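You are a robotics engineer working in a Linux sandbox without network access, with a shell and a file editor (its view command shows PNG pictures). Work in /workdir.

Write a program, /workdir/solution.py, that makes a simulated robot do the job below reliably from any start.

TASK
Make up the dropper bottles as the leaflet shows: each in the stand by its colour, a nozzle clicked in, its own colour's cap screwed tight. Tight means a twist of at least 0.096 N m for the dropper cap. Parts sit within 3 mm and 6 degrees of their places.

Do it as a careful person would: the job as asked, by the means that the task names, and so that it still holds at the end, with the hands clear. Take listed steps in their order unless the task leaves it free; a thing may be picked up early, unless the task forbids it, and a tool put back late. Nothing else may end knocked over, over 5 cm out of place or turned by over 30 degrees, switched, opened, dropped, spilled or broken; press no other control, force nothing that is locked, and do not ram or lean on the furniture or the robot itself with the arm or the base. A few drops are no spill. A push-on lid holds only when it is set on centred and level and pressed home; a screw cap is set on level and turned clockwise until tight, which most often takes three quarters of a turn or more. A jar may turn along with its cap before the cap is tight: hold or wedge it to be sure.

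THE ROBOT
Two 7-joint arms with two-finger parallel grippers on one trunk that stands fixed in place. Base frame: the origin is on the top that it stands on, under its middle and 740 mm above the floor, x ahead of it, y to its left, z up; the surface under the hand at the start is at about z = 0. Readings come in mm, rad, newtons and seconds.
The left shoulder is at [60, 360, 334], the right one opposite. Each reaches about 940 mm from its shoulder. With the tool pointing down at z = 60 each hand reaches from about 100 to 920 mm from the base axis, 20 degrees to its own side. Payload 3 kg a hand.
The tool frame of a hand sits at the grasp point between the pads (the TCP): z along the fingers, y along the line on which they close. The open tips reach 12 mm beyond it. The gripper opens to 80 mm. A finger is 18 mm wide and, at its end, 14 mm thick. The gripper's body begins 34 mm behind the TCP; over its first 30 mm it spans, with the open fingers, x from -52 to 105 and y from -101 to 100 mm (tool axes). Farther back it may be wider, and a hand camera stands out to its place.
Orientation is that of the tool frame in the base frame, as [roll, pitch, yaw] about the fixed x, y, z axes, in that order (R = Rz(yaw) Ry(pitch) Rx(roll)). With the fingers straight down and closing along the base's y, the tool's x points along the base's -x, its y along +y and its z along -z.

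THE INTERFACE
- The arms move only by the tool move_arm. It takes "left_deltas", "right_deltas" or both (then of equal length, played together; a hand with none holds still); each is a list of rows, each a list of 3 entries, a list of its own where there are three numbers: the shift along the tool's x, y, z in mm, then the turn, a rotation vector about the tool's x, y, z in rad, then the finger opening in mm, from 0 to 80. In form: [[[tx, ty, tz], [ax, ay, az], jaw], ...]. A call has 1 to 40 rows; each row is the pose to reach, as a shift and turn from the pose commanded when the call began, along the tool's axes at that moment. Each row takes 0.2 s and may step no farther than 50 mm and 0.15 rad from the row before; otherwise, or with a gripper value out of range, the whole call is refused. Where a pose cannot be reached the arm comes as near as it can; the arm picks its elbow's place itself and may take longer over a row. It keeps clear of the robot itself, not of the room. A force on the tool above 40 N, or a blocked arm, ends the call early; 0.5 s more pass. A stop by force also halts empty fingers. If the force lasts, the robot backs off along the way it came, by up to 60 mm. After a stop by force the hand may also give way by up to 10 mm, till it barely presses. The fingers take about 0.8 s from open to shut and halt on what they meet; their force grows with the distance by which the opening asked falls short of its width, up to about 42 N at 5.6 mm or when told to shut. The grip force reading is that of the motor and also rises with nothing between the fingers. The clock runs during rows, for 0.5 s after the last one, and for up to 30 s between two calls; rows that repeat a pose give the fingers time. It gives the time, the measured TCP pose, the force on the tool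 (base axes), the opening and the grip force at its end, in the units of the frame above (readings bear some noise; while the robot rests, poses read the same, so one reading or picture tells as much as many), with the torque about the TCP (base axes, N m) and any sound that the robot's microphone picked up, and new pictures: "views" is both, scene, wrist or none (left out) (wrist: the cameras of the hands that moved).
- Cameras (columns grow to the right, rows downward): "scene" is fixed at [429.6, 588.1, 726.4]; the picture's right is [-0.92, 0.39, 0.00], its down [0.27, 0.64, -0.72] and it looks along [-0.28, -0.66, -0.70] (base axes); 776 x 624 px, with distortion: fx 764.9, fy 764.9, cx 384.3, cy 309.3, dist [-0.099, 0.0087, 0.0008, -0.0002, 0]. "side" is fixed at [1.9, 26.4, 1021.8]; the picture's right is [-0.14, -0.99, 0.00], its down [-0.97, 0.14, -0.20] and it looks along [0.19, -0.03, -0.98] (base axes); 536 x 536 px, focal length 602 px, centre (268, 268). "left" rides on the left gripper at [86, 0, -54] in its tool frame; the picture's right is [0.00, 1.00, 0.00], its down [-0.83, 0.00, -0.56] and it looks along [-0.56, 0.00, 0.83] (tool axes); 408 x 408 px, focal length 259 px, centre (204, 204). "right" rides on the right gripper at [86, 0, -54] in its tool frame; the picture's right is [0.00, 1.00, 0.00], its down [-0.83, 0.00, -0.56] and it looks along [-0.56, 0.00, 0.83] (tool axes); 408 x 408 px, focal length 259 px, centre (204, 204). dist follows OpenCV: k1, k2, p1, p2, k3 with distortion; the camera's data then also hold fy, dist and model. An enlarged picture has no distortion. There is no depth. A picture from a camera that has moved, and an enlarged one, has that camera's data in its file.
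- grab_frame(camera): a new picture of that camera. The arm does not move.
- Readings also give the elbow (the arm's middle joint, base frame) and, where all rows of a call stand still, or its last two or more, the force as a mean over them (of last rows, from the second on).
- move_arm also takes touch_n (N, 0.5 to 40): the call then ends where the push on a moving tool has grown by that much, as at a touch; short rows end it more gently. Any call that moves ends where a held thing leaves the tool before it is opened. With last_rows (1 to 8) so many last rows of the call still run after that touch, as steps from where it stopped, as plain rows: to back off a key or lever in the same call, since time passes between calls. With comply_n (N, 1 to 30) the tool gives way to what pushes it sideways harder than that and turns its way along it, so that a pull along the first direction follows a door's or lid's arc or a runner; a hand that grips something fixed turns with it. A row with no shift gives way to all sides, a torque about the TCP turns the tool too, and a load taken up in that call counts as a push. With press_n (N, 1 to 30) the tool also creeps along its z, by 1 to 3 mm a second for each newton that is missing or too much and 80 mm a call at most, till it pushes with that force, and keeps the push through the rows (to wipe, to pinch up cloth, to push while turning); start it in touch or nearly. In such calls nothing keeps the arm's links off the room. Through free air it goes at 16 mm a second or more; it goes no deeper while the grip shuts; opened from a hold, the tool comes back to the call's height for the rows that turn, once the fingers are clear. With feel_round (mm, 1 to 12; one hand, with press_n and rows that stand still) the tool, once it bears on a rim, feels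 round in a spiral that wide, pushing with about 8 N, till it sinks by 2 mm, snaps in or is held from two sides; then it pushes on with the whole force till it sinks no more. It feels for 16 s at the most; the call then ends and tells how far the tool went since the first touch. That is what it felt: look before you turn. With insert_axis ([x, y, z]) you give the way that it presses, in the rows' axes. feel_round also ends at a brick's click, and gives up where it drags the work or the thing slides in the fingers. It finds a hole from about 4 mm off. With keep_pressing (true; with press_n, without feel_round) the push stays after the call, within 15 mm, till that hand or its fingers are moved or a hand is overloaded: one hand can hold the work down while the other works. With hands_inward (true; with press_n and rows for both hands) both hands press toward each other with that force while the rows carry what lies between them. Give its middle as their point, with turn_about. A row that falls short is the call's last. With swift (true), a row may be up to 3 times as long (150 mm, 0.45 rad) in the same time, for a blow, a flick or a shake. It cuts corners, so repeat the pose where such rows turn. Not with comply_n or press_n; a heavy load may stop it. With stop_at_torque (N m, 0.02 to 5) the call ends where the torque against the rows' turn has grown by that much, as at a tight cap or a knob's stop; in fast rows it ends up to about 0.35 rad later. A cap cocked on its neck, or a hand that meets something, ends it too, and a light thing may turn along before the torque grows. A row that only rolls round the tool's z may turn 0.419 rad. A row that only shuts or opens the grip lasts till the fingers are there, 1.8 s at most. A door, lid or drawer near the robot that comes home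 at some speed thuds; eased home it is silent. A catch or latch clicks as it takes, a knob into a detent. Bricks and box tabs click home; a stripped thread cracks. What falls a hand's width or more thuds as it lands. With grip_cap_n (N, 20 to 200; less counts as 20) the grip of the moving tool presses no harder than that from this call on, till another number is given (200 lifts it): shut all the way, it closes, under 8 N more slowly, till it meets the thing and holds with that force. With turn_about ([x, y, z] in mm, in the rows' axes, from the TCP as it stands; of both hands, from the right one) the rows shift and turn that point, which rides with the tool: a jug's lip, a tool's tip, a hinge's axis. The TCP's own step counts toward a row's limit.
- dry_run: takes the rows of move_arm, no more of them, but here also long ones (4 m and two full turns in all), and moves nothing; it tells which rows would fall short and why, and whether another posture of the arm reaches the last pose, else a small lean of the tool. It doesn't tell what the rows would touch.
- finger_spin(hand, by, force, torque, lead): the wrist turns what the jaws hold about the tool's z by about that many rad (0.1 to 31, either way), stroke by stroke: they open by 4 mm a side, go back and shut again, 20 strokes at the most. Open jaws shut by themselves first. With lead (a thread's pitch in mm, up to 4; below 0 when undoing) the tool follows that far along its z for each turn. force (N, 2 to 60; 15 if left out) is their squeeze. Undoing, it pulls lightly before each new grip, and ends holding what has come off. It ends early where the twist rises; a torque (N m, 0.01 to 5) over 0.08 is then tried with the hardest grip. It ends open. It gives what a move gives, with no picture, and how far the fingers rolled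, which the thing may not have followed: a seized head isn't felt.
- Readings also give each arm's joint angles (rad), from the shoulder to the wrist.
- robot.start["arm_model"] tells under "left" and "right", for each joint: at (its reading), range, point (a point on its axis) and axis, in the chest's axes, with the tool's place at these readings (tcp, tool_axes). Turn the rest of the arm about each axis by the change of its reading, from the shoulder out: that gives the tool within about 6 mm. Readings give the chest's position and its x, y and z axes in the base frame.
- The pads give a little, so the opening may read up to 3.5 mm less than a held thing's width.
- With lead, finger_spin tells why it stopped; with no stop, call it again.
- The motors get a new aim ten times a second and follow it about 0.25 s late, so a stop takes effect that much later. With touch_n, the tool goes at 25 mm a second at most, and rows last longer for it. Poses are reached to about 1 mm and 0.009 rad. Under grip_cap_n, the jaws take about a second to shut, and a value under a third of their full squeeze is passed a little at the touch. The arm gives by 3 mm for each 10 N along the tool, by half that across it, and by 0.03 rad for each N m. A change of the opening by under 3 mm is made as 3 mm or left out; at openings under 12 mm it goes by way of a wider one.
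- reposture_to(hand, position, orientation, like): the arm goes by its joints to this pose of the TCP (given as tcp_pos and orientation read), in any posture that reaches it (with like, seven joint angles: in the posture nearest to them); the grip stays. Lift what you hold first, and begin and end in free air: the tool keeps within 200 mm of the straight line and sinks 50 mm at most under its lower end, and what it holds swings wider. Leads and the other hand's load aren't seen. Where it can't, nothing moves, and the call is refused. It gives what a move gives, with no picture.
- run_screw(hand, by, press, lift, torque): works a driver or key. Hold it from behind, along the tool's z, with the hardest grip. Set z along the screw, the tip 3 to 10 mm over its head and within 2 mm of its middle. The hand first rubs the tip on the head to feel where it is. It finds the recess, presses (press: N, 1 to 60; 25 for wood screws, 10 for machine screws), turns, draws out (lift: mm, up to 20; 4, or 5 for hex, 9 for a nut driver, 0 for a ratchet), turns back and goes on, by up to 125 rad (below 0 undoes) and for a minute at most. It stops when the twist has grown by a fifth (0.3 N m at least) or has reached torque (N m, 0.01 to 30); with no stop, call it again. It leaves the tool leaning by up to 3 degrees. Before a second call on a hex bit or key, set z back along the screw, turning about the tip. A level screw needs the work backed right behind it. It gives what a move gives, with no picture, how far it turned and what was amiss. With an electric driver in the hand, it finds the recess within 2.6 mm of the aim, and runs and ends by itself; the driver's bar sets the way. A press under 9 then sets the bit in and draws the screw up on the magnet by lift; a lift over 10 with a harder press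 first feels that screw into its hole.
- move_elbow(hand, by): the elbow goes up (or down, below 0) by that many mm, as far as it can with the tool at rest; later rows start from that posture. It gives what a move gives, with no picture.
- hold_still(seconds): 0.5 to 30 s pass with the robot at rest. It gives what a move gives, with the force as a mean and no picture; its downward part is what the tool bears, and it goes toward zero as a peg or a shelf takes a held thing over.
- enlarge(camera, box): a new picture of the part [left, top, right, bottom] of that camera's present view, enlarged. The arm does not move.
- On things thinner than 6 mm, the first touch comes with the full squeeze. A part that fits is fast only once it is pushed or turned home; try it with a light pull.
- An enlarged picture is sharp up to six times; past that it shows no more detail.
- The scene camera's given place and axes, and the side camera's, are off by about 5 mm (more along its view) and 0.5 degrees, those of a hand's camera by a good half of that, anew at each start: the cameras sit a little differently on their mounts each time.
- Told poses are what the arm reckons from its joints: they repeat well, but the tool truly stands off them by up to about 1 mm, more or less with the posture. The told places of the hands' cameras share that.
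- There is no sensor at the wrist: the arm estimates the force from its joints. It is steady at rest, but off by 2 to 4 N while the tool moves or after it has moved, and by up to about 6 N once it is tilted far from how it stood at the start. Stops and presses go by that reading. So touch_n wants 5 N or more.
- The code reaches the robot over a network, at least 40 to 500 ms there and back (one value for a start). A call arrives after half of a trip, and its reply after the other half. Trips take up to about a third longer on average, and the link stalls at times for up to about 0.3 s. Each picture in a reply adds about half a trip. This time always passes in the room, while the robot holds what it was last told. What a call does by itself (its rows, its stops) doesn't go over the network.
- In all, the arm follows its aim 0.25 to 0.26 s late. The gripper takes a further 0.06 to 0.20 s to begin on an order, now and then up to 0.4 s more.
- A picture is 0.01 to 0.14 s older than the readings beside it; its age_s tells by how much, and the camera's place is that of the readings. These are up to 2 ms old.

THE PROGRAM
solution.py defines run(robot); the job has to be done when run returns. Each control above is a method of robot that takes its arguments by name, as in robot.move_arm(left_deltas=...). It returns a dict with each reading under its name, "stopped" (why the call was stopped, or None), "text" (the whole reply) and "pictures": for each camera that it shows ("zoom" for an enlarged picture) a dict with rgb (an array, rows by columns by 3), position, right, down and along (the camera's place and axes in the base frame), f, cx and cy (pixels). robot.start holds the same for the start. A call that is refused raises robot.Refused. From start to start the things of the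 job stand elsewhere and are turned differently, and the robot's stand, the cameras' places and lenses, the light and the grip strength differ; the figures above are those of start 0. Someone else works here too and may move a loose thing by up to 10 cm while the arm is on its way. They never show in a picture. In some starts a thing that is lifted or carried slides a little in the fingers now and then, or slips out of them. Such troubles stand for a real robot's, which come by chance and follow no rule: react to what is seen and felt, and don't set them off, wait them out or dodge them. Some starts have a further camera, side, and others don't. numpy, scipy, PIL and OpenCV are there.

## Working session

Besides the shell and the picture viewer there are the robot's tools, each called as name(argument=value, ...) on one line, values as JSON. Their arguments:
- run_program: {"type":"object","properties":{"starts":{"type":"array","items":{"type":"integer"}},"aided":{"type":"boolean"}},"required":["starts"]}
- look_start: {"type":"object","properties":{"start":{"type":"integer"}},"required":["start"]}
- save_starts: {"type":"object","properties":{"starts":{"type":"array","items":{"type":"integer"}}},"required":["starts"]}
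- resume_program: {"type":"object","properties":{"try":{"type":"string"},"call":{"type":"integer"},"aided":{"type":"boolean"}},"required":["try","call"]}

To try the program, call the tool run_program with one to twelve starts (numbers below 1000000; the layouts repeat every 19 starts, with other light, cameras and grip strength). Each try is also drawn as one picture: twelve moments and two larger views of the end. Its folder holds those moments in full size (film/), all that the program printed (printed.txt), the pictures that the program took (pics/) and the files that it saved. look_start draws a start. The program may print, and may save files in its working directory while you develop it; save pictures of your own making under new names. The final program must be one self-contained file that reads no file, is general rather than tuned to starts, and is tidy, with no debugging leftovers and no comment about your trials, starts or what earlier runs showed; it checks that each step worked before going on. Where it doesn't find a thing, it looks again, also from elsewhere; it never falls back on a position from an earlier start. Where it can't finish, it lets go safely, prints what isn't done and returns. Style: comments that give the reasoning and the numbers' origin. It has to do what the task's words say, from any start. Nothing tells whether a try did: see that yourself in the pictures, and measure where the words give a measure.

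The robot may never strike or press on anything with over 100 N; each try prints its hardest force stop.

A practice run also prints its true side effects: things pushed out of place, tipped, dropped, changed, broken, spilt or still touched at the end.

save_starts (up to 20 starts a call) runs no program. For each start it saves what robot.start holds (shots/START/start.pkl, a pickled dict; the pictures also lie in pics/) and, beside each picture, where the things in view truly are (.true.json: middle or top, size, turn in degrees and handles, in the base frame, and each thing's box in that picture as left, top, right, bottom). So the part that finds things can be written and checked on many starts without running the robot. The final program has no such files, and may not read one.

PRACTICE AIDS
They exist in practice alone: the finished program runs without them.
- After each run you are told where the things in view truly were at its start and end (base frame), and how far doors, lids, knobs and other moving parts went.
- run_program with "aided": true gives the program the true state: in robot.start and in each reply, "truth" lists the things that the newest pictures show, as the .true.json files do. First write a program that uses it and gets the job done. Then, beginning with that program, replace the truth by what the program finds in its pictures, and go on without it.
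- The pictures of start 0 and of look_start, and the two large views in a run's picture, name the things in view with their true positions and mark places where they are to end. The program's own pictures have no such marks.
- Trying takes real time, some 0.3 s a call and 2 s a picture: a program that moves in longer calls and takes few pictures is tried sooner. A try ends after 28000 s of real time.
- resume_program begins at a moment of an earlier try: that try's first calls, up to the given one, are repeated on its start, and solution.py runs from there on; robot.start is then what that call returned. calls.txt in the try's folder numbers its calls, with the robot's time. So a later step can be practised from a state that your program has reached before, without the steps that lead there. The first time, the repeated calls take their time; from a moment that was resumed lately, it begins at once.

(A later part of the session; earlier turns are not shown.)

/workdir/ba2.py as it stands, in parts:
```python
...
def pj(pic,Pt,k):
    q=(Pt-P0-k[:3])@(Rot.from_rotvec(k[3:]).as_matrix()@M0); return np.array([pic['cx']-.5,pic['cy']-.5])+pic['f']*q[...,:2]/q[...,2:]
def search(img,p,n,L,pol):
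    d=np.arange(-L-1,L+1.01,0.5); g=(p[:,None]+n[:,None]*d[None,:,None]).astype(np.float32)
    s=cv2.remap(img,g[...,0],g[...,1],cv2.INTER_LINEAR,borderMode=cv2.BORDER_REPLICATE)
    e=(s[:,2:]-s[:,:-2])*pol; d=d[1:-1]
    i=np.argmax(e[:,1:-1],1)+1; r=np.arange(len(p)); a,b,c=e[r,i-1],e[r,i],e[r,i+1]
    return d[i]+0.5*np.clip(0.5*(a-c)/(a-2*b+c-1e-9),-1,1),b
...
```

```bash
cd /workdir && cat solution.py && cat ba2.py && cat show_starts.py && python show_starts.py | head -120
```

```text
import numpy as np, cv2, pickle
from scipy.spatial.transform import Rotation as Rot
def pose(r,h): return np.array(r[h+'_tcp_pos'],float), Rot.from_euler('xyz',r[h+'_orientation']).as_matrix()
def brief(r,h):
    return f"t={r['t']} {h} p={r[h+'_tcp_pos']} o={r[h+'_orientation']} F={r[h+'_contact_force']} M={r[h+'_moment']} w={r[h+'_grip_width']} g={r[h+'_grasp_force']} q={r[h+'_joint angles']} stop={r['stopped']}"
LOG=[]
class A:
    def __init__(s,robot):
        s.r=robot; s.last=robot.start; s.cmd={h:pose(s.last,h) for h in ('left','right')}; s.jaw={'left':80,'right':80}
        LOG.append(('start',s.last))
    def go(s,h,p=None,R=None,jaw=None,step=40,hold=1,**kw):
        p0,R0=s.cmd[h]
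        p=p0 if p is None else np.array(p,float); R=R0 if R is None else R
        jaw=s.jaw[h] if jaw is None else jaw
        d=R0.T@(p-p0); w=Rot.from_matrix(R0.T@R).as_rotvec()
        n=int(max(1,np.ceil(np.linalg.norm(d)/step),np.ceil(np.linalg.norm(w)/0.13)))
        rows=[[list(d*k/n),list(w*k/n),jaw] for k in list(range(1,n+1))+[n]*hold]
        s.last=s.r.move_arm(**{h+'_deltas':rows},**kw); s.jaw[h]=jaw
        s.cmd[h]=(p,R)
        pm,Rm=pose(s.last,h)
        if s.last['stopped'] or np.linalg.norm(pm-p)>3 or Rot.from_matrix(Rm.T@R).magnitude()>0.03:
            s.cmd[h]=(pm,Rm); print('OFF', np.round(pm-p,1), s.extra())
        elif s.extra(): print(s.extra())
        LOG.append(('move',s.last))
        return s.last
    def extra(s):
        return [l for l in s.last['text'].split('\n') if not l.startswith(('t:','left_','right_','chest','left joints','right joints'))]
    def rep(s,h,p,R,like=None):
        kw={} if like is None else {'like':list(like)}
        s.last=s.r.reposture_to(hand=h,position=list(map(float,p)),orientation=list(Rot.from_matrix(R).as_euler('xyz')),**kw)
        s.cmd[h]=(np.array(p,float),R); LOG.append(('move',s.last)); return s.last
    def pic(s,c):
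        r=s.r.grab_frame(camera=c); LOG.append(('pic',c,s.last,r)); return r['pictures'][c]
    def cam(s,h):
        p,R=pose(s.last,h)
        return dict(position=p+R@[86,0,-54],right=R@[0,1,0],down=R@[-.827,0,-.562],along=R@[-.562,0,.827],f=258.8,cx=204,cy=204)
    def zoom(s,h,p,half=34):
        u,v=proj(s.cam(h),p); u=int(np.clip(u,half,408-half)); v=int(np.clip(v,half,408-half))
        r=s.r.enlarge(camera=h,box=[u-half,v-half,u+half,v+half]); LOG.append(('zoom',h,s.last,r)); return r['pictures']['zoom']
    def save(s): pickle.dump(LOG,open('log.pkl','wb'))
def down(yaw,tilt=0):
    return Rot.from_euler('z',yaw).as_matrix()@Rot.from_euler('y',tilt).as_matrix()@np.diag([-1.,1,-1])
def frame(z,x):
    z=np.array(z,float); z/=np.linalg.norm(z); x=np.array(x,float); x-=z*(x@z); x/=np.linalg.norm(x)
    return np.c_[x,np.cross(z,x),z]
def proj(c,p):
    d=np.array(p)-c['position']; z=d@c['along']
    return c['cx']+c['f']*(d@c['right'])/z, c['cy']+c['f']*(d@c['down'])/z
def run(robot):
    a=A(robot)
    T=robot.start['truth']; T=T['things'] if isinstance(T,dict) else T
    def still():
        a.last=robot.hold_still(seconds=0.5)
    def shot(tag,h,p=None,half=34):
        if p is None: r=robot.grab_frame(camera=h); pic=r['pictures'][h]
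        else:
            u,v=proj(a.cam(h),p); u=int(np.clip(u,half,408-half)); v=int(np.clip(v,half,408-half))
            r=robot.enlarge(camera=h,box=[u-half,v-half,u+half,v+half]); pic=r['pictures']['zoom']
        D.append((tag,h,{k:v for k,v in a.last.items() if k not in('pictures','text')},pic))
    def survey(h):
        still(); shot('survey',h)
        for t in T:
            if t['name'] in('dropper nozzle','dropper cap'):
                u,v=proj(a.cam(h),t['centre'])
                if 20<u<388 and 20<v<270: shot('part',h,t['centre'])
    D=[]
    st=[t for t in T if t['name']=='bottle stand'][0]
    for h,s in(('left',1),('right',-1)):
        p,R=a.cmd[h]; a.go(h,[p[0]-20,p[1],400],R)
    for h,s in(('left',1),('right',-1)):
        a.rep(h,[350,s*330,400],down(0,0.55))
    for h,s in(('left',1),('right',-1)):
        survey(h)
        for jaw in (16,80):
            a.go(h,jaw=jaw,hold=5); still()
            p,R=pose(a.last,h)
            if jaw>20:
                for sg in (-1,1): shot('finger',h,p+R@[8,sg*(jaw/2+7),2],40)
            else: shot('finger',h,p+R@[8,0,2],70)
        a.go(h,[330,s*280,400],down(0,0.05)); still(); shot('survey',h)
        a.go(h,[350,s*70,400],down(0,0.45)); survey(h)
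        S=np.array(st['centre'])+[0,0,13]; y=np.radians(st['yaw']); ex=np.array([np.cos(y),np.sin(y),0]); ey=np.array([-ex[1],ex[0],0]); S=S-28*ey
        for yaw,z in ((0,270),(1.4,170),(0,170),(-1.4,170),(-0.3,270)):
            a.go(h,S+[0,0,z],down(yaw-s*0.6)); still()
            for k in (-1,0,1): shot('dot%d'%(k+1),h,S+k*64*ex)
        a.go(h,[350,s*330,400],down(0,0.55))
    pickle.dump((T,D),open('log.pkl','wb'))
import pickle,numpy as np,cv2
from scipy.spatial.transform import Rotation as Rot
from scipy.optimize import least_squares
np.set_printoptions(precision=3,suppress=True,linewidth=170)
AL=np.array([-.5622,0,.8270]); M0=np.c_[[0,1,0],np.cross(AL,[0,1,0]),AL]; P0=np.array([86.3,0,-54.1])
def pj(pic,Pt,k):
    q=(Pt-P0-k[:3])@(Rot.from_rotvec(k[3:]).as_matrix()@M0); return np.array([pic['cx']-.5,pic['cy']-.5])+pic['f']*q[...,:2]/q[...,2:]
def search(img,p,n,L,pol):
    d=np.arange(-L-1,L+1.01,0.5); g=(p[:,None]+n[:,None]*d[None,:,None]).astype(np.float32)
    s=cv2.remap(img,g[...,0],g[...,1],cv2.INTER_LINEAR,borderMode=cv2.BORDER_REPLICATE)
    e=(s[:,2:]-s[:,:-2])*pol; d=d[1:-1]
    i=np.argmax(e[:,1:-1],1)+1; r=np.arange(len(p)); a,b,c=e[r,i-1],e[r,i],e[r,i+1]
    return d[i]+0.5*np.clip(0.5*(a-c)/(a-2*b+c-1e-9),-1,1),b
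def segs(g,s,w):
    y0,zt,zb=g[0]+s*g[3],g[1]+s*g[4],g[2]; t=np.linspace(0,1,16)[:,None]; x0=g[5]
    S=[([x0,s*(w/2+y0),-4.5],[x0,s*(w/2+y0),7.5],[0,s,0]),([x0,s*(w/2+3),zt-.05],[x0,s*(w/2+7),zt+.05],[0,0,1])]
    return [(np.array(a)+t*(np.array(b)-a),np.array(n,float)) for a,b,n in S]
sets=[]
for st in (3,4,8,10,16):
    T,D=pickle.load(open(f'runs/006_start{st}/log.pkl','rb'))
    for h in('left','right'):
        dots=[];fing=[]
        for tag,hh,r,pic in D:
            if hh!=h: continue
            p,R=np.array(r[h+'_tcp_pos']),Rot.from_euler('xyz',r[h+'_orientation']).as_matrix()
            if tag.startswith('dot'):
                j=int(tag[3]); hsv=cv2.cvtColor(pic['rgb'],cv2.COLOR_RGB2HSV); H=hsv[...,0].astype(int)
                m=(hsv[...,1]>120)&(hsv[...,2]>50)&[(H<8)|(H>168),(H>15)&(H<35),(H>105)&(H<130)][j]
                n,lab,s_,ce=cv2.connectedComponentsWithStats(m.astype(np.uint8))
                cs=[k for k in range(1,n) if s_[k,4]>800 and s_[k,0]>0 and s_[k,1]>0 and s_[k,0]+s_[k,2]<408 and s_[k,1]+s_[k,3]<408 and s_[k,4]/s_[k,2]/s_[k,3]>.7]
                if cs: k=min(cs,key=lambda k:np.linalg.norm(ce[k]-204)); dots.append((j,p,R,pic,ce[k]))
            if tag=='finger':
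                img=cv2.GaussianBlur(np.sqrt(pic['rgb'].astype(np.float32).mean(2)),(0,0),.8); fing.append((pic,img,r[h+'_grip_width']))
        t=[t for t in T if t['name']=='bottle stand'][0]; y=np.radians(t['yaw']); ex=np.array([np.cos(y),np.sin(y)]); ey=np.array([-ex[1],ex[0]])
        def rd(x,dots=dots):
            k=x[:6]; c,yw=x[6:8],x[8]; out=[]
            for j,p,R,pic,uv in dots:
                P=np.r_[c+(j-1)*64*np.array([np.cos(yw),np.sin(yw)]),26.1+x[9]]; out.append((pj(pic,(P-p)@R,k)-uv)/pic['f']*250/0.2)
            return np.r_[np.concatenate(out),x[9]/0.4,x[3:6]/0.005,x[:3]/4]
        r=least_squares(rd,np.r_[np.zeros(6),np.array(t['centre'][:2])-28*ey,y,0],loss='soft_l1')
        sets.append(dict(st=st,h=h,x=r.x,rd=rd,fing=fing)); print(st,h,len(dots),r.x[:3],np.degrees(r.x[3:6]),np.median(abs(r.fun))*.2,r.x[6:8]+28*ey-t['centre'][:2])
g=np.array([9.3,9.9,-5.45,0,0,8.75])
for L in (26,14,8,4,3):
    for S in sets:
        S['e']=[]
        for pic,img,w in S['fing']:
            for s in(-1,1):
                for i,(P,n) in enumerate(segs(g,s,w)):
                    uv=pj(pic,P,S['x'][:6])
                    if uv.min()<5 or uv.max()>402: continue
                    d=uv[-1]-uv[0]; nn=np.array([d[1],-d[0]])/np.linalg.norm(d); nn*=np.sign(nn@(pj(pic,P[0]+n,S['x'][:6])-uv[0])); nn=np.tile(nn,(len(uv),1))
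                    dd,ww=search(img,uv,nn,L,1); S['e'].append((pic,s,w,i,uv+dd[:,None]*nn,nn))
    def rf(S,g,k): return np.concatenate([((pj(pic,segs(g,s,w)[i][0],k)-e)*nn).sum(1)/pic['f']*100/0.15 for pic,s,w,i,e,nn in S['e']])
    def f(x): return np.concatenate([np.r_[S['rd'](x[6+10*i:16+10*i]),rf(S,x[:6],x[6+10*i:12+10*i])] for i,S in enumerate(sets)]+[(x[2:3]+5.45)])
    x=np.r_[g,np.concatenate([S['x'] for S in sets])]
    r=least_squares(f,x,loss='soft_l1',max_nfev=6); g=r.x[:6]
    for i,S in enumerate(sets): S['x']=r.x[6+10*i:16+10*i]
    print(g)
for S in sets:
    r=least_squares(lambda k:np.r_[rf(S,g,k),k[:3]/3,k[3:]/0.005],np.zeros(6),loss='soft_l1'); k=S['x'][:6]
    print(S['st'],S['h'],k[:3],np.degrees(k[3:]),S['x'][9].round(2),'| finger only diff',r.x[:3]-k[:3],np.degrees(r.x[3:]-k[3:]),np.median(abs(rf(S,g,k)))*.15,[w for _,_,w in S['fing']])
import pickle,json,numpy as np,cv2,glob,sys
ims=[]
for s in range(19):
    d=pickle.load(open(f'shots/{s}/start.pkl','rb'))
    print('==',s,list(d['pictures']),d['left_tcp_pos'],d['right_tcp_pos'],d['chest position'],d['pictures']['scene']['position'],d['pictures']['scene']['f'],d['pictures']['scene']['rgb'].shape, d['pictures']['left']['f'], d['pictures']['left']['rgb'].shape, d['pictures']['left'].get('dist'))
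    seen=set()
    for f in glob.glob(f'shots/{s}/pics/*.true.json'):
        for t in json.load(open(f))['things']:
            k=(t['name'],tuple(t['centre']),tuple(t['size']),t['yaw'],t['tilt'])
            seen.add(k)
    for k in sorted(seen): print('  ',k)
== 0 ['scene', 'right', 'left', 'side'] [547.7, 116.4, 299.4] [523.1, -345.9, 306.9] [0.0, 0.1, 333.9] [429.6 588.1 726.4] 764.9 (624, 776, 3) 258.8 (408, 408, 3) None
   ('bottle stand', (172.0, 28.0, 13.0), (210.0, 86.0, 26.0), 131.0, 0)
   ('box lid', (495.0, 460.0, 147.0), (320.0, 220.0, 24.0), -90.0, 0)
   ('dropper cap', (253.0, -273.0, 13.0), (26.0, 26.0, 43.0), 103.0, 90)
   ('dropper cap', (257.0, -365.0, 13.0), (26.0, 26.0, 43.0), 110.0, 90)
   ('dropper cap', (357.0, -293.0, 13.0), (26.0, 26.0, 43.0), -48.0, 90)
   ('dropper leaflet', (503.0, 30.0, 133.0), (420.0, 193.0, 265.0), -89.0, 0)
   ('dropper nozzle', (138.0, -169.0, 6.0), (17.0, 17.0, 33.0), 164.0, 104)
   ('dropper nozzle', (327.0, -87.0, 6.0), (17.0, 17.0, 33.0), 26.0, 105)
   ('dropper nozzle', (367.0, -227.0, 6.0), (17.0, 17.0, 33.0), -22.0, 105)
   ('paint bottle', (129.0, 237.0, 39.0), (34.0, 34.0, 78.0), 61.0, 0)
   ('paint bottle', (238.0, 222.0, 39.0), (34.0, 34.0, 78.0), -115.0, 0)
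   ('paint bottle', (321.0, 211.0, 39.0), (34.0, 34.0, 78.0), 42.0, 0)
   ('paint pot', (480.0, -560.0, 44.0), (68.0, 68.0, 88.0), -66.0, 0)
   ('paint pot', (530.0, -470.0, 44.0), (68.0, 68.0, 88.0), -93.0, 0)
   ('storage box', (495.0, 460.0, 76.0), (311.0, 211.0, 152.0), -90.0, 0)
== 1 ['scene', 'right', 'left', 'side'] [566.2, 146.8, 330.8] [472.7, -309.8, 332.1] [0.1, 0.0, 334.1] [ 183.2 -811.4  599.4] 705.7 (624, 776, 3) 258.8 (408, 408, 3) None
   ('bottle stand', (350.0, 29.0, 13.0), (210.0, 86.0, 26.0), 48.0, 0)
   ('box lid', (595.0, 460.0, 147.0), (320.0, 220.0, 24.0), -90.0, 0)
   ('dropper cap', (141.0, -183.0, 13.0), (26.0, 26.0, 43.0), 129.0, 90)
   ('dropper cap', (222.0, -266.0, 13.0), (26.0, 26.0, 43.0), -81.0, 90)
   ('dropper cap', (411.0, -350.0, 13.0), (26.0, 26.0, 43.0), -57.0, 90)
   ('dropper leaflet', (587.0, -85.0, 133.0), (420.0, 193.0, 265.0), -85.0, 0)
   ('dropper nozzle', (203.0, -149.0, 6.0), (17.0, 17.0, 33.0), -25.0, 105)
   ('dropper nozzle', (296.0, -118.0, 6.0), (17.0, 17.0, 33.0), -177.0, 105)
   ('dropper nozzle', (413.0, -217.0, 6.0), (17.0, 17.0, 33.0), 133.0, 105)
   ('nozzle holder', (330.0, -175.0, 8.0), (50.0, 135.0, 16.0), -90.0, 0)
   ('paint bottle', (121.0, 53.0, 39.0), (34.0, 34.0, 78.0), 84.0, 0)
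   ('paint bottle', (245.0, 188.0, 39.0), (34.0, 34.0, 78.0), -118.0, 0)
   ('paint bottle', (421.0, 212.0, 39.0), (34.0, 34.0, 78.0), 36.0, 0)
   ('paint pot', (580.0, -560.0, 44.0), (68.0, 68.0, 88.0), -66.0, 0)
   ('paint pot', (630.0, -470.0, 44.0), (68.0, 68.0, 88.0), -93.0, 0)
   ('storage box', (595.0, 460.0, 76.0), (311.0, 211.0, 152.0), -90.0, 0)
== 2 ['scene', 'right', 'left', 'side'] [604.6, 184.9, 267.7] [616.7, -301.8, 315.8] [0.0, 0.0, 333.9] [359.7 597.7 833.9] 695.0 (624, 776, 3) 258.8 (408, 408, 3) None
   ('bottle stand', (368.0, 42.0, 13.0), (210.0, 86.0, 26.0), -118.0, 0)
   ('box lid', (595.0, 460.0, 147.0), (320.0, 220.0, 24.0), -90.0, 0)
   ('dropper cap', (215.0, -213.0, 13.0), (26.0, 26.0, 43.0), -67.0, 90)
   ('dropper cap', (274.0, -299.0, 13.0), (26.0, 26.0, 43.0), 141.0, 90)
   ('dropper cap', (386.0, -292.0, 13.0), (26.0, 26.0, 43.0), 40.0, 90)
   ('dropper leaflet', (599.0, 19.0, 133.0), (420.0, 193.0, 265.0), -86.0, 0)
   ('dropper nozzle', (148.0, -57.0, 6.0), (17.0, 17.0, 33.0), -152.0, 104)
   ('dropper nozzle', (343.0, -211.0, 6.0), (17.0, 17.0, 33.0), -112.0, 105)
   ('dropper nozzle', (431.0, -164.0, 6.0), (17.0, 17.0, 33.0), -180.0, 104)
   ('nozzle holder', (330.0, -175.0, 8.0), (50.0, 135.0, 16.0), -90.0, 0)
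   ('paint bottle', (234.0, 31.0, 39.0), (34.0, 34.0, 78.0), 86.0, 0)
   ('paint bottle', (329.0, 236.0, 39.0), (34.0, 34.0, 78.0), -64.0, 0)
   ('paint bottle', (436.0, 192.0, 39.0), (34.0, 34.0, 78.0), 87.0, 0)
   ('paint pot', (580.0, -560.0, 44.0), (68.0, 68.0, 88.0), -66.0, 0)
   ('paint pot', (630.0, -470.0, 44.0), (68.0, 68.0, 88.0), -93.0, 0)
   ('storage box', (595.0, 460.0, 76.0), (311.0, 211.0, 152.0), -90.0, 0)
== 3 ['scene', 'right', 'left', 'side'] [571.3, 143.0, 294.0] [501.2, -331.7, 306.7] [0.2, 0.1, 333.9] [-102.1   -2.2  884.4] 427.8 (624, 776, 3) 258.8 (408, 408, 3) None
   ('bottle stand', (311.0, 5.0, 13.0), (210.0, 86.0, 26.0), -90.0, 0)
   ('box lid', (595.0, 460.0, 147.0), (320.0, 220.0, 24.0), -90.0, 0)
   ('dropper cap', (190.0, -295.0, 13.0), (26.0, 26.0, 43.0), -9.0, 90)
   ('dropper cap', (271.0, -319.0, 13.0), (26.0, 26.0, 43.0), 173.0, 90)
   ('dropper cap', (401.0, -243.0, 13.0), (26.0, 26.0, 43.0), 9.0, 90)
   ('dropper leaflet', (549.0, -19.0, 133.0), (420.0, 193.0, 265.0), -89.0, 0)
   ('dropper nozzle', (210.0, -149.0, 6.0), (17.0, 17.0, 33.0), 144.0, 104)
   ('dropper nozzle', (285.0, -220.0, 6.0), (17.0, 17.0, 33.0), 165.0, 105)
   ('dropper nozzle', (414.0, 11.0, 6.0), (17.0, 17.0, 33.0), 45.0, 105)
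   ('nozzle holder', (330.0, -175.0, 8.0), (50.0, 135.0, 16.0), -90.0, 0)
   ('paint bottle', (96.0, 80.0, 39.0), (34.0, 34.0, 78.0), -172.0, 0)
   ('paint bottle', (205.0, 67.0, 39.0), (34.0, 34.0, 78.0), 20.0, 0)
   ('paint bottle', (276.0, 207.0, 39.0), (34.0, 34.0, 78.0), 44.0, 0)
   ('paint pot', (580.0, -560.0, 44.0), (68.0, 68.0, 88.0), -66.0, 0)
   ('paint pot', (630.0, -470.0, 44.0), (68.0, 68.0, 88.0), -93.0, 0)
   ('storage box', (595.0, 460.0, 76.0), (311.0, 211.0, 152.0), -90.0, 0)
== 4 ['scene', 'right', 'left', 'side'] [546.9, 116.2, 324.0] [540.1, -288.4, 336.3] [0.1, -0.1, 334.1] [ 242.3 -653.   787.9] 729.7 (624, 776, 3) 258.8 (408, 408, 3) None
   ('bottle stand', (305.0, 58.0, 13.0), (210.0, 86.0, 26.0), -19.0, 0)
   ('box lid', (545.0, 510.0, 147.0), (320.0, 220.0, 24.0), -90.0, 0)
   ('dropper cap', (85.0, -122.0, 13.0), (26.0, 26.0, 43.0), 138.0, 90)
   ('dropper cap', (301.0, -230.0, 13.0), (26.0, 26.0, 43.0), -138.0, 90)
   ('dropper cap', (386.0, -271.0, 13.0), (26.0, 26.0, 43.0), -54.0, 90)
   ('dropper leaflet', (536.0, 71.0, 133.0), (420.0, 193.0, 265.0), -90.0, 0)
   ('dropper nozzle', (199.0, -96.0, 13.0), (17.0, 17.0, 33.0), -147.0, 59)
   ('dropper nozzle', (244.0, -180.0, 6.0), (17.0, 17.0, 33.0), -2.0, 105)
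   ('dropper nozzle', (410.0, -192.0, 6.0), (17.0, 17.0, 33.0), -61.0, 105)
   ('paint bottle', (145.0, 209.0, 39.0), (34.0, 34.0, 78.0), -179.0, 0)
   ('paint bottle', (245.0, 205.0, 39.0), (34.0, 34.0, 78.0), -113.0, 0)
   ('paint bottle', (375.0, 171.0, 39.0), (34.0, 34.0, 78.0), 7.0, 0)
   ('paint pot', (530.0, -510.0, 44.0), (68.0, 68.0, 88.0), -66.0, 0)
   ('paint pot', (580.0, -420.0, 44.0), (68.0, 68.0, 88.0), -93.0, 0)
== 5 ['scene', 'right', 'left', 'side'] [563.7, 354.1, 315.9] [575.0, -97.3, 349.5] [0.1, 0.0, 333.9] [ 68.1 734.7 730.5] 666.1 (624, 776, 3) 258.8 (408, 408, 3) None
   ('bottle stand', (312.0, 102.0, 13.0), (210.0, 86.0, 26.0), -110.0, 0)
   ('box lid', (595.0, 560.0, 147.0), (320.0, 220.0, 24.0), -90.0, 0)
   ('dropper cap', (198.0, -162.0, 13.0), (26.0, 26.0, 43.0), -42.0, 90)
   ('dropper cap', (218.0, -246.0, 13.0), (26.0, 26.0, 43.0), -20.0, 90)
   ('dropper cap', (487.0, -127.0, 13.0), (26.0, 26.0, 43.0), -151.0, 90)
   ('dropper leaflet', (561.0, 140.0, 133.0), (420.0, 193.0, 265.0), -93.0, 0)
   ('dropper nozzle', (208.0, 63.0, 6.0), (17.0, 17.0, 33.0), 69.0, 104)
   ('dropper nozzle', (387.0, -156.0, 6.0), (17.0, 17.0, 33.0), 128.0, 104)
   ('dropper nozzle', (427.0, -47.0, 6.0), (17.0, 17.0, 33.0), 16.0, 105)
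   ('nozzle holder', (337.0, -98.0, 8.0), (50.0, 135.0, 16.0), -94.0, 0)
   ('paint bottle', (188.0, 270.0, 39.0), (34.0, 34.0, 78.0), 148.0, 0)
   ('paint bottle', (249.0, 344.0, 39.0), (34.0, 34.0, 78.0), -15.0, 0)
   ('paint bottle', (328.0, 301.0, 39.0), (34.0, 34.0, 78.0), 72.0, 0)
   ('paint pot', (630.0, -370.0, 44.0), (68.0, 68.0, 88.0), -93.0, 0)
   ('storage box', (595.0, 560.0, 76.0), (311.0, 211.0, 152.0), -90.0, 0)
== 6 ['scene', 'right', 'left', 'side'] [607.4, 172.0, 293.5] [599.3, -302.6, 315.3] [-0.0, -0.1, 334.2] [ 241.6 -732.4  697. ] 713.7 (624, 776, 3) 258.8 (408, 408, 3) None
   ('bottle stand', (257.0, 11.0, 13.0), (210.0, 86.0, 26.0), -154.0, 0)
   ('box lid', (595.0, 460.0, 147.0), (320.0, 220.0, 24.0), -90.0, 0)
   ('dropper cap', (206.0, -234.0, 13.0), (26.0, 26.0, 43.0), 48.0, 90)
   ('dropper cap', (378.0, -305.0, 13.0), (26.0, 26.0, 43.0), -96.0, 90)
   ('dropper cap', (488.0, -328.0, 13.0), (26.0, 26.0, 43.0), 4.0, 90)
   ('dropper leaflet', (609.0, 6.0, 133.0), (420.0, 193.0, 265.0), -88.0, 0)
   ('dropper nozzle', (417.0, 10.0, 6.0), (17.0, 17.0, 33.0), 158.0, 105)
   ('dropper nozzle', (456.0, -127.0, 6.0), (17.0, 17.0, 33.0), -50.0, 105)
   ('dropper nozzle', (476.0, -268.0, 6.0), (17.0, 17.0, 33.0), -62.0, 104)
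   ('nozzle holder', (330.0, -175.0, 8.0), (50.0, 135.0, 16.0), -90.0, 0)
   ('paint bottle', (90.0, 156.0, 39.0), (34.0, 34.0, 78.0), -97.0, 0)
   ('paint bottle', (287.0, 207.0, 39.0), (34.0, 34.0, 78.0), 149.0, 0)
   ('paint bottle', (446.0, 189.0, 39.0), (34.0, 34.0, 78.0), -82.0, 0)
   ('paint pot', (580.0, -560.0, 44.0), (68.0, 68.0, 88.0), -66.0, 0)
   ('paint pot', (630.0, -470.0, 44.0), (68.0, 68.0, 88.0), -93.0, 0)
   ('storage box', (595.0, 460.0, 76.0), (311.0, 211.0, 152.0), -90.0, 0)
== 7 ['scene', 'right', 'left', 'side'] [679.1, 169.6, 351.1] [554.3, -320.4, 299.5] [-0.1, 0.1, 334.0] [407.5 606.6 832.1] 764.9 (624, 776, 3) 258.8 (408, 408, 3) None
   ('bottle stand', (291.0, 14.0, 13.0), (210.0, 86.0, 26.0), 177.0, 0)
   ('box lid', (595.0, 460.0, 147.0), (320.0, 220.0, 24.0), -90.0, 0)
   ('dropper cap', (233.0, -269.0, 13.0), (26.0, 26.0, 43.0), -67.0, 90)
   ('dropper cap', (247.0, -203.0, 13.0), (26.0, 26.0, 43.0), 78.0, 90)Traceback (most recent call last):
  File "/workdir/show_starts.py", line 11, in <module>
    for k in sorted(seen): print('  ',k)
                           ~~~~~^^^^^^^^
BrokenPipeError: [Errno 32] Broken pipe
```

View /workdir/start0/pics/000_scene.png

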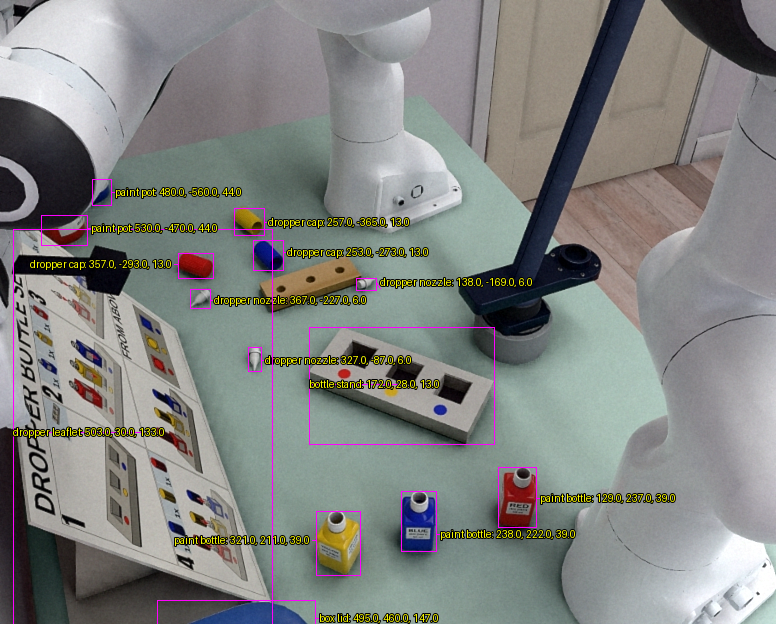

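```bash
cd /workdir && ls v runs runs/006_start3 && python - <<'E'
import pickle
d=pickle.load(open('shots/0/start.pkl','rb'))
print(d.keys()); print(d['text']); print(d['arm_model']['left'])
E
```

```text
runs:
002_start0
003_start1
004_start1
005_start0
005_start15
006_start10
006_start16
006_start3
006_start4
006_start8

runs/006_start3:
calls.txt
film
film.png
log.pkl
pics
printed.txt
solution.py

v:
a.png
b.png
c.png
scene0.png
scene1.png
scene2.png
dict_keys(['stopped', 'text', 't', 'left_tcp_pos', 'left_orientation', 'left_contact_force', 'left_moment', 'left_grip_width', 'left_grasp_force', 'left_joint angles', 'left_elbow', 'right_tcp_pos', 'right_orientation', 'right_contact_force', 'right_moment', 'right_grip_width', 'right_grasp_force', 'right_joint angles', 'right_elbow', 'chest position', 'chest axes', 'pictures', 'arm_model'])
t: 0.0
left_tcp_pos: [547.7, 116.4, 299.4]
left_orientation: [-3.142, 0.0, 3.142]
left_contact_force: [0.0, 0.0, 0.0]
left_moment: [0.0, 0.0, 0.0]
left_grip_width: 80.0
left_grasp_force: 0.1
left_joint angles: [0.38, 0.026, 0.084, 2.126, -0.002, 0.991, 0.466]
left_elbow: [141.0, 320.1, 647.8]
right_tcp_pos: [523.1, -345.9, 306.9]
right_orientation: [-3.142, 0.0, -3.142]
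right_contact_force: [0.0, 0.0, 0.0]
right_moment: [0.0, 0.0, 0.0]
right_grip_width: 80.0
right_grasp_force: 0.1
right_joint angles: [0.017, -0.222, 0.012, 2.388, 0.003, 0.977, 0.028]
right_elbow: [71.0, -358.8, 660.0]
chest position: [0.0, 0.1, 333.9]
chest axes: [[1.0, 0.0004, 0.0], [-0.0004, 1.0, 0.0], [0.0, 0.0, 1.0]]
{'at': [0.37996, 0.02601, 0.08412, 2.12511, -0.00262, 0.991, 0.46565], 'range': [[-2.86234, 2.86234], [-1.72788, 1.72788], [-2.86234, 2.86234], [0.10472, 3.03687], [-2.86234, 2.86234], [-0.57596, 3.12414], [-3.64774, 2.07694]], 'point': [[60.0, 360.0, 0.0], [60.0, 360.0, 0.0], [67.7, 356.9, 315.9], [141.4, 320.0, 313.8], [468.9, 155.7, 172.2], [468.9, 155.7, 172.2], [547.4, 116.2, 65.2]], 'axis': [[0.0, 0.0, -1.0], [0.371, 0.9287, 0.0], [-0.0242, 0.0097, -0.9997], [0.4477, 0.8942, -0.0022], [-0.7473, 0.3755, 0.5483], [0.4489, 0.8936, -0.0001], [0.0004, -0.0001, 1.0]], 'slides': [False, False, False, False, False, False, False], 'tcp': [547.4, 116.2, -34.8], 'tool_axes': [[-1.0, -0.0001, 0.0004], [-0.0001, 1.0, 0.0001], [-0.0004, 0.0001, -1.0]]}
```

```bash
cd /workdir && python - <<'E'
import pickle,numpy as np,cv2
rows=[]
for st,h in ((3,'right'),(16,'right'),(8,'left')):
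    T,D=pickle.load(open(f'runs/006_start{st}/log.pkl','rb'))
    ims=[p['rgb'] for tag,hh,r,p in D if tag=='finger' and hh==h]
    print([r[h+'_grip_width'] for tag,hh,r,p in D if hh==h][:14])
    rows.append(np.hstack(ims))
cv2.imwrite('v/a.png',np.vstack(rows)[...,::-1])
E
```

```text
[80.0, 80.0, 80.0, 80.0, 80.0, 80.0, 80.0, 15.7, 79.5, 79.5, 79.5, 79.5, 79.5, 79.5]
[79.9, 79.9, 79.9, 79.9, 79.9, 79.9, 79.9, 15.8, 79.6, 79.6, 79.6, 79.6, 79.6, 79.6]
[79.9, 15.8, 79.9, 79.9, 79.9, 79.9, 79.9, 79.9, 79.9, 79.9, 79.9, 79.9, 79.9, 79.9]
```

View /workdir/v/a.png

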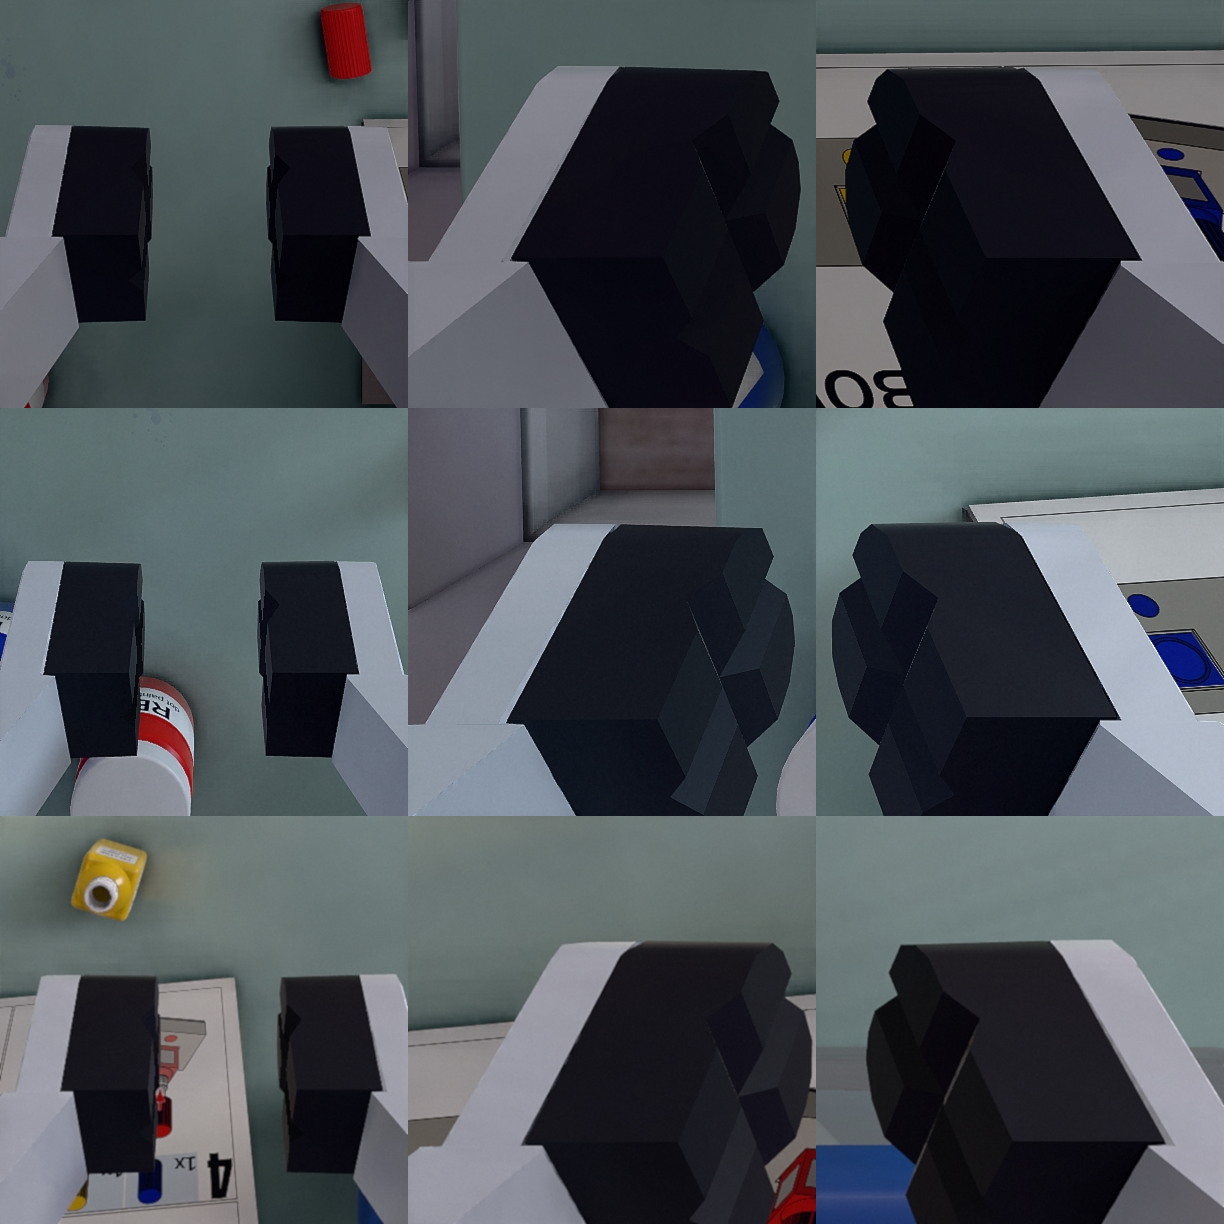

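```bash
cd /workdir && cat > ba3.py <<'E'
exec(open('ba2.py').read().split('g=np.array([9.3')[0].replace("fing.append((pic,img,r[h+'_grip_width']))","fing.append((pic,img,16. if r[h+'_grip_width']<40 else 80.))").replace('print(st,h,len(dots)','(st,h,len(dots)'))
def segs(g,s,w):
    y0,zt,zb,dy,dz,x0,yb,sl,sla=g; t=np.linspace(0,1,16)[:,None]
    y0=y0+s*dy
    S=[([x0,s*(w/2+y0),-4.5],[x0,s*(w/2+y0+sla),7.5],[0,s,0]),([x0,s*(w/2+3),zt-.05],[x0,s*(w/2+7),zt+.05],[0,0,1]),
       ([8,s*(w/2+yb),zb],[-3,s*(w/2+yb+sl),zb],[0,s,0]),([x0,s*(w/2+2),zb],[x0,s*(w/2+7.5),zb],[0,0,1])]
    return [(np.array(a)+t*(np.array(b)-a),np.array(n,float)) for a,b,n in S]
g=np.array([9.44,9.85,-5.45,0.09,0,8.71,8.2,0,0])
for L in (14,8,4,3):
    for S in sets:
        S['e']=[]
        for pic,img,w in S['fing']:
            for s in(-1,1):
                for i,(P,n) in enumerate(segs(g,s,w)):
                    uv=pj(pic,P,S['x'][:6])
                    if uv.min()<5 or uv.max()>402: continue
                    d=uv[-1]-uv[0]; nn=np.array([d[1],-d[0]])/np.linalg.norm(d); nn*=np.sign(nn@(pj(pic,P[0]+n,S['x'][:6])-uv[0])); nn=np.tile(nn,(len(uv),1))
                    dd,ww=search(img,uv,nn,L,1); S['e'].append((pic,s,w,i,uv+dd[:,None]*nn,nn))
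    def rf(S,g,k): return np.concatenate([((pj(pic,segs(g,s,w)[i][0],k)-e)*nn).sum(1)/pic['f']*100/0.15 for pic,s,w,i,e,nn in S['e']])
    def f(x): return np.concatenate([np.r_[S['rd'](x[9+10*i:19+10*i]),rf(S,x[:9],x[9+10*i:15+10*i])] for i,S in enumerate(sets)]+[x[4:5]])
    x=np.r_[g,np.concatenate([S['x'] for S in sets])]
    r=least_squares(f,x,loss='soft_l1',max_nfev=5); g=r.x[:9]
    for i,S in enumerate(sets): S['x']=r.x[9+10*i:19+10*i]
    print(g)
for S in sets:
    r=least_squares(lambda k:np.r_[rf(S,g,k)*3,k[:3]/3,k[3:]/0.005],np.zeros(6),loss='soft_l1'); k=S['x'][:6]
    print(S['st'],S['h'],k[:3],np.degrees(k[3:]),'| diff',r.x[:3]-k[:3],np.degrees(r.x[3:]-k[3:]),np.median(abs(rf(S,g,k))).round(2)*.15)
R=np.array([[np.mean(((pj(pic,segs(g,s,w)[i][0],S['x'][:6])-e)*nn).sum(1)) for pic,s,w,i,e,nn in S['e']] for S in sets if len(S['e'])==16]); print(R.round(1))
pickle.dump({(S['st'],S['h']):S['x'] for S in sets},open('cal3.pkl','wb'))
E
time python ba3.py
```

```text
[ 9.367  9.822 -5.323  0.064  0.     8.733  8.156 -0.022 -0.035]
[ 9.367  9.822 -5.323  0.064  0.     8.733  8.156 -0.022 -0.035]
[ 9.26   9.66  -5.374  0.01   0.     8.926  8.042 -0.006  0.014]
[ 9.183  9.674 -5.34   0.017 -0.     8.995  8.016 -0.002  0.017]
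3 left [-0.35   1.455  0.626] [-0.108  0.057 -0.102] | diff [ 0.118 -0.232  0.246] [-0.074 -0.163 -0.1  ] 0.027
3 right [-4.418 -0.127  0.172] [-0.    -0.106  0.197] | diff [ 0.206 -0.078  0.159] [ 0.046 -0.15  -0.06 ] 0.066
4 left [-0.743 -1.763 -4.878] [-0.238  0.036 -0.111] | diff [-0.536  0.157 -0.574] [0.031 0.459 0.067] 0.054
4 right [ 2.02  -0.016 -3.426] [-0.04   0.163  0.089] | diff [-0.223  0.292 -0.342] [0.069 0.237 0.117] 0.0495
8 left [-1.458 -1.738  2.453] [-0.049  0.111 -0.056] | diff [-0.003 -0.231  0.028] [-0.07  -0.011 -0.1  ] 0.039
8 right [-1.947  0.979  1.531] [-0.294 -0.045  0.375] | diff [0.174 0.978 0.639] [ 0.248 -0.474  0.513] 0.1035
10 left [-0.082  2.954 -2.419] [-0.087 -0.159 -0.011] | diff [-0.405 -0.289 -0.479] [-0.063  0.369 -0.129] 0.0525
10 right [-1.124 -0.669 -1.687] [ 0.205 -0.284 -0.079] | diff [-0.32  -0.643 -0.261] [-0.239  0.241 -0.34 ] 0.056999999999999995
16 left [ 1.545  1.61  -5.853] [ 0.086 -0.121  0.142] | diff [-0.064 -0.185 -0.188] [-0.066  0.112 -0.052] 0.045
16 right [-0.968  0.4    0.825] [-0.098  0.264  0.088] | diff [ 0.208 -0.082  0.258] [ 0.004 -0.199 -0.048] 0.036
[[ 0.6  0.3  1.1 -0.  -0.2  0.5  0.6  0.5  1.2 -1.1 -0.8 -1.5 -1.7 -0.3 -0.1  1.7]
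 [ 0.1  0.4  1.6 -0.1  0.8  0.5  1.1 -0.4 -0.7  0.2 -1.4 -0.2 -0.2  0.1 -2.4 -1. ]
 [ 0.8  0.3  1.3 -0.3  1.2  0.2  2.2  0.1  0.5  0.3 -2.  -0.3  0.3 -1.1 -1.  -0.3]
 [-0.3 -0.1  0.6 -0.4 -0.6  0.6 -0.2 -0.2  0.3 -0.7 -1.5 -0.4  1.2  0.5 -1.8 -0.6]
 [-0.9  0.4 -0.5 -0.2 -0.1  0.1  0.7 -0.  -2.8 -0.1 -5.6 -1.6  3.2 -0.3  2.2  0.6]
 [-3.4 -1.6 -2.5  0.  -2.4  0.5 -2.   0.   1.4  0.2  0.3  0.3  2.4 -0.2  0.2 -0.6]]
real	0m10.530s
user	0m11.162s
sys	0m0.292s
```

```bash
cd /workdir && cat > ba4.py <<'E'
exec(open('ba2.py').read().split('g=np.array([9.3')[0].replace('print(st,h,len(dots)','(st,h,len(dots)'))
def segs(g,s,w):
    y0,zt,zb,dy,dz,x0,yb,sl,sla=g; t=np.linspace(0,1,16)[:,None]
    y0=y0+s*dy
    S=[([x0,s*(w/2+y0),-4.5],[x0,s*(w/2+y0+sla),7.5],[0,s,0]),([x0,s*(w/2+3),zt-.05],[x0,s*(w/2+7),zt+.05],[0,0,1]),
       ([8,s*(w/2+yb),zb],[-3,s*(w/2+yb+sl),zb],[0,s,0]),([x0,s*(w/2+2),zb],[x0,s*(w/2+7.5),zb],[0,0,1])]
    return [(np.array(a)+t*(np.array(b)-a),np.array(n,float)) for a,b,n in S]
g=np.array([9.44,9.85,-5.45,0.09,0,8.71,8.2,0,0])
for S in sets: S['x']=np.r_[S['x'],0,0]
def W(w,x): return w+x[10+(w>40)]
for L in (14,8,4):
    for S in sets:
        S['e']=[]
        for pic,img,w in S['fing']:
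            for s in(-1,1):
                for i,(P,n) in enumerate(segs(g,s,W(w,S['x']))):
                    uv=pj(pic,P,S['x'][:6])
                    if uv.min()<5 or uv.max()>402: continue
                    d=uv[-1]-uv[0]; nn=np.array([d[1],-d[0]])/np.linalg.norm(d); nn*=np.sign(nn@(pj(pic,P[0]+n,S['x'][:6])-uv[0])); nn=np.tile(nn,(len(uv),1))
                    dd,ww=search(img,uv,nn,L,1); S['e'].append((pic,s,w,i,uv+dd[:,None]*nn,nn))
    def rf(S,g,k): return np.concatenate([((pj(pic,segs(g,s,W(w,k))[i][0],k[:6])-e)*nn).sum(1)/pic['f']*100/0.1 for pic,s,w,i,e,nn in S['e']])
    def f(x): return np.concatenate([np.r_[S['rd'](x[9+12*i:19+12*i]),rf(S,x[:9],x[9+12*i:21+12*i]),x[19+12*i:21+12*i]/0.3] for i,S in enumerate(sets)]+[x[4:5]])
    x=np.r_[g,np.concatenate([S['x'] for S in sets])]
    r=least_squares(f,x,loss='soft_l1',max_nfev=12,x_scale='jac'); g=r.x[:9]
    for i,S in enumerate(sets): S['x']=r.x[9+12*i:21+12*i]
    print(g)
for S in sets:
    k=S['x']
    r=least_squares(lambda k:np.r_[rf(S,g,np.r_[k[:6],0,0,0,0,k[6:]]),k[:3]/3,k[3:6]/0.004,k[6:]/0.15],np.zeros(8),loss='soft_l1',x_scale='jac')
    print(S['st'],S['h'],k[:3],np.degrees(k[3:6]),[w for _,_,w in S['fing']][:2],k[10:],'| diff',r.x[:3]-k[:3],np.degrees(r.x[3:6]-k[3:6]),np.median(abs(rf(S,g,k))).round(2))
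R=np.array([[np.mean(((pj(pic,segs(g,s,W(w,S['x']))[i][0],S['x'][:6])-e)*nn).sum(1)) for pic,s,w,i,e,nn in S['e']] for S in sets if len(S['e'])==16]); print(R.round(1))
pickle.dump({(S['st'],S['h']):S['x'] for S in sets},open('cal3.pkl','wb'))
E
time python ba4.py
```

```text
[ 9.35   9.71  -5.335  0.003  0.     8.729  8.167 -0.003  0.022]
[ 9.299  9.622 -5.412 -0.002 -0.     8.69   8.118 -0.001  0.026]
[ 9.308  9.66  -5.379 -0.002 -0.     8.656  8.131 -0.004  0.029]
3 left [-0.71   1.391  0.482] [-0.125  0.122 -0.126] [15.8, 80.0] [ 0.006 -0.168] | diff [ 0.336 -0.065  0.243] [-0.026 -0.237 -0.028] 0.2
3 right [-5.054 -0.583  0.096] [-0.08   0.044 -0.053] [15.7, 79.5] [-0.152 -0.159] | diff [-0.492  0.017 -0.304] [0.01  0.337 0.003] 0.53
4 left [-0.706 -1.697 -5.223] [-0.223  0.048 -0.067] [15.7, 80.0] [0.004 0.448] | diff [-0.788  0.035 -0.368] [0.008 0.452 0.012] 0.38
4 right [ 1.671  0.168 -3.589] [-0.01   0.23   0.174] [15.4, 80.0] [ 0.02  -0.095] | diff [-0.411 -0.057 -0.303] [-0.017  0.282 -0.024] 0.44
8 left [-1.696 -1.805  2.285] [-0.063  0.148 -0.081] [15.8, 79.9] [0.073 0.003] | diff [ 0.138 -0.032  0.133] [-0.011 -0.117 -0.014] 0.3
8 right [-2.269  0.602  1.501] [-0.239 -0.041  0.047] [15.8, 79.9] [ 0.089 -0.165] | diff [-0.166  0.161 -0.1  ] [0.06  0.108 0.068] 0.37
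10 left [-0.328  2.702 -2.664] [-0.136 -0.089 -0.127] [15.8, 79.9] [0.051 0.115] | diff [-0.735 -0.019 -0.425] [-0.004  0.461 -0.001] 0.51
10 right [-1.771 -0.194 -1.748] [ 0.356 -0.15   0.111] [15.6, 79.9] [0.104 0.288] | diff [-0.827 -0.021 -0.455] [-0.006  0.516 -0.012] 0.52
16 left [ 1.065  1.769 -5.971] [ 0.115 -0.029  0.204] [16.6, 79.6] [-0.216 -0.081] | diff [-0.264  0.011 -0.174] [0.005 0.171 0.005] 0.42
16 right [-1.403  0.194  0.731] [-0.135  0.335 -0.007] [15.8, 79.6] [-0.05   0.059] | diff [0.189 0.13  0.152] [ 0.048 -0.143  0.055] 0.24
[[-0.2  0.4  0.3 -0.2 -0.4  0.2  0.4 -0.   1.2 -0.  -1.2 -1.1  1.1 -1.6 -1.1  0.1]
 [-0.7  0.2  0.7 -0.1 -0.2  0.4  0.1 -0.2  0.5 -0.3 -0.6 -0.2  1.2 -0.1 -1.2 -0.7]
 [-0.1  0.3  0.1 -0.4 -0.6  0.3  0.5  0.   1.2 -0.  -1.3 -0.6  0.7 -0.7 -0.5 -0. ]
 [-0.4 -0.   0.3 -0.3 -0.3  0.5  0.3 -0.1  1.4 -0.4 -1.2 -0.   1.3  0.  -1.3 -0.8]
 [-0.2  0.5  0.1 -0.3 -0.5  0.1  0.5 -0.3  1.4 -0.1 -1.4 -0.6  1.  -0.4 -1.   0. ]
 [-0.5 -3.   0.4 -0.1 -0.3  0.5  0.3 -0.1  0.8  0.1 -0.6  0.4  1.   0.2 -1.1 -0.6]]
real	0m24.026s
user	0m25.926s
sys	0m0.180s
```

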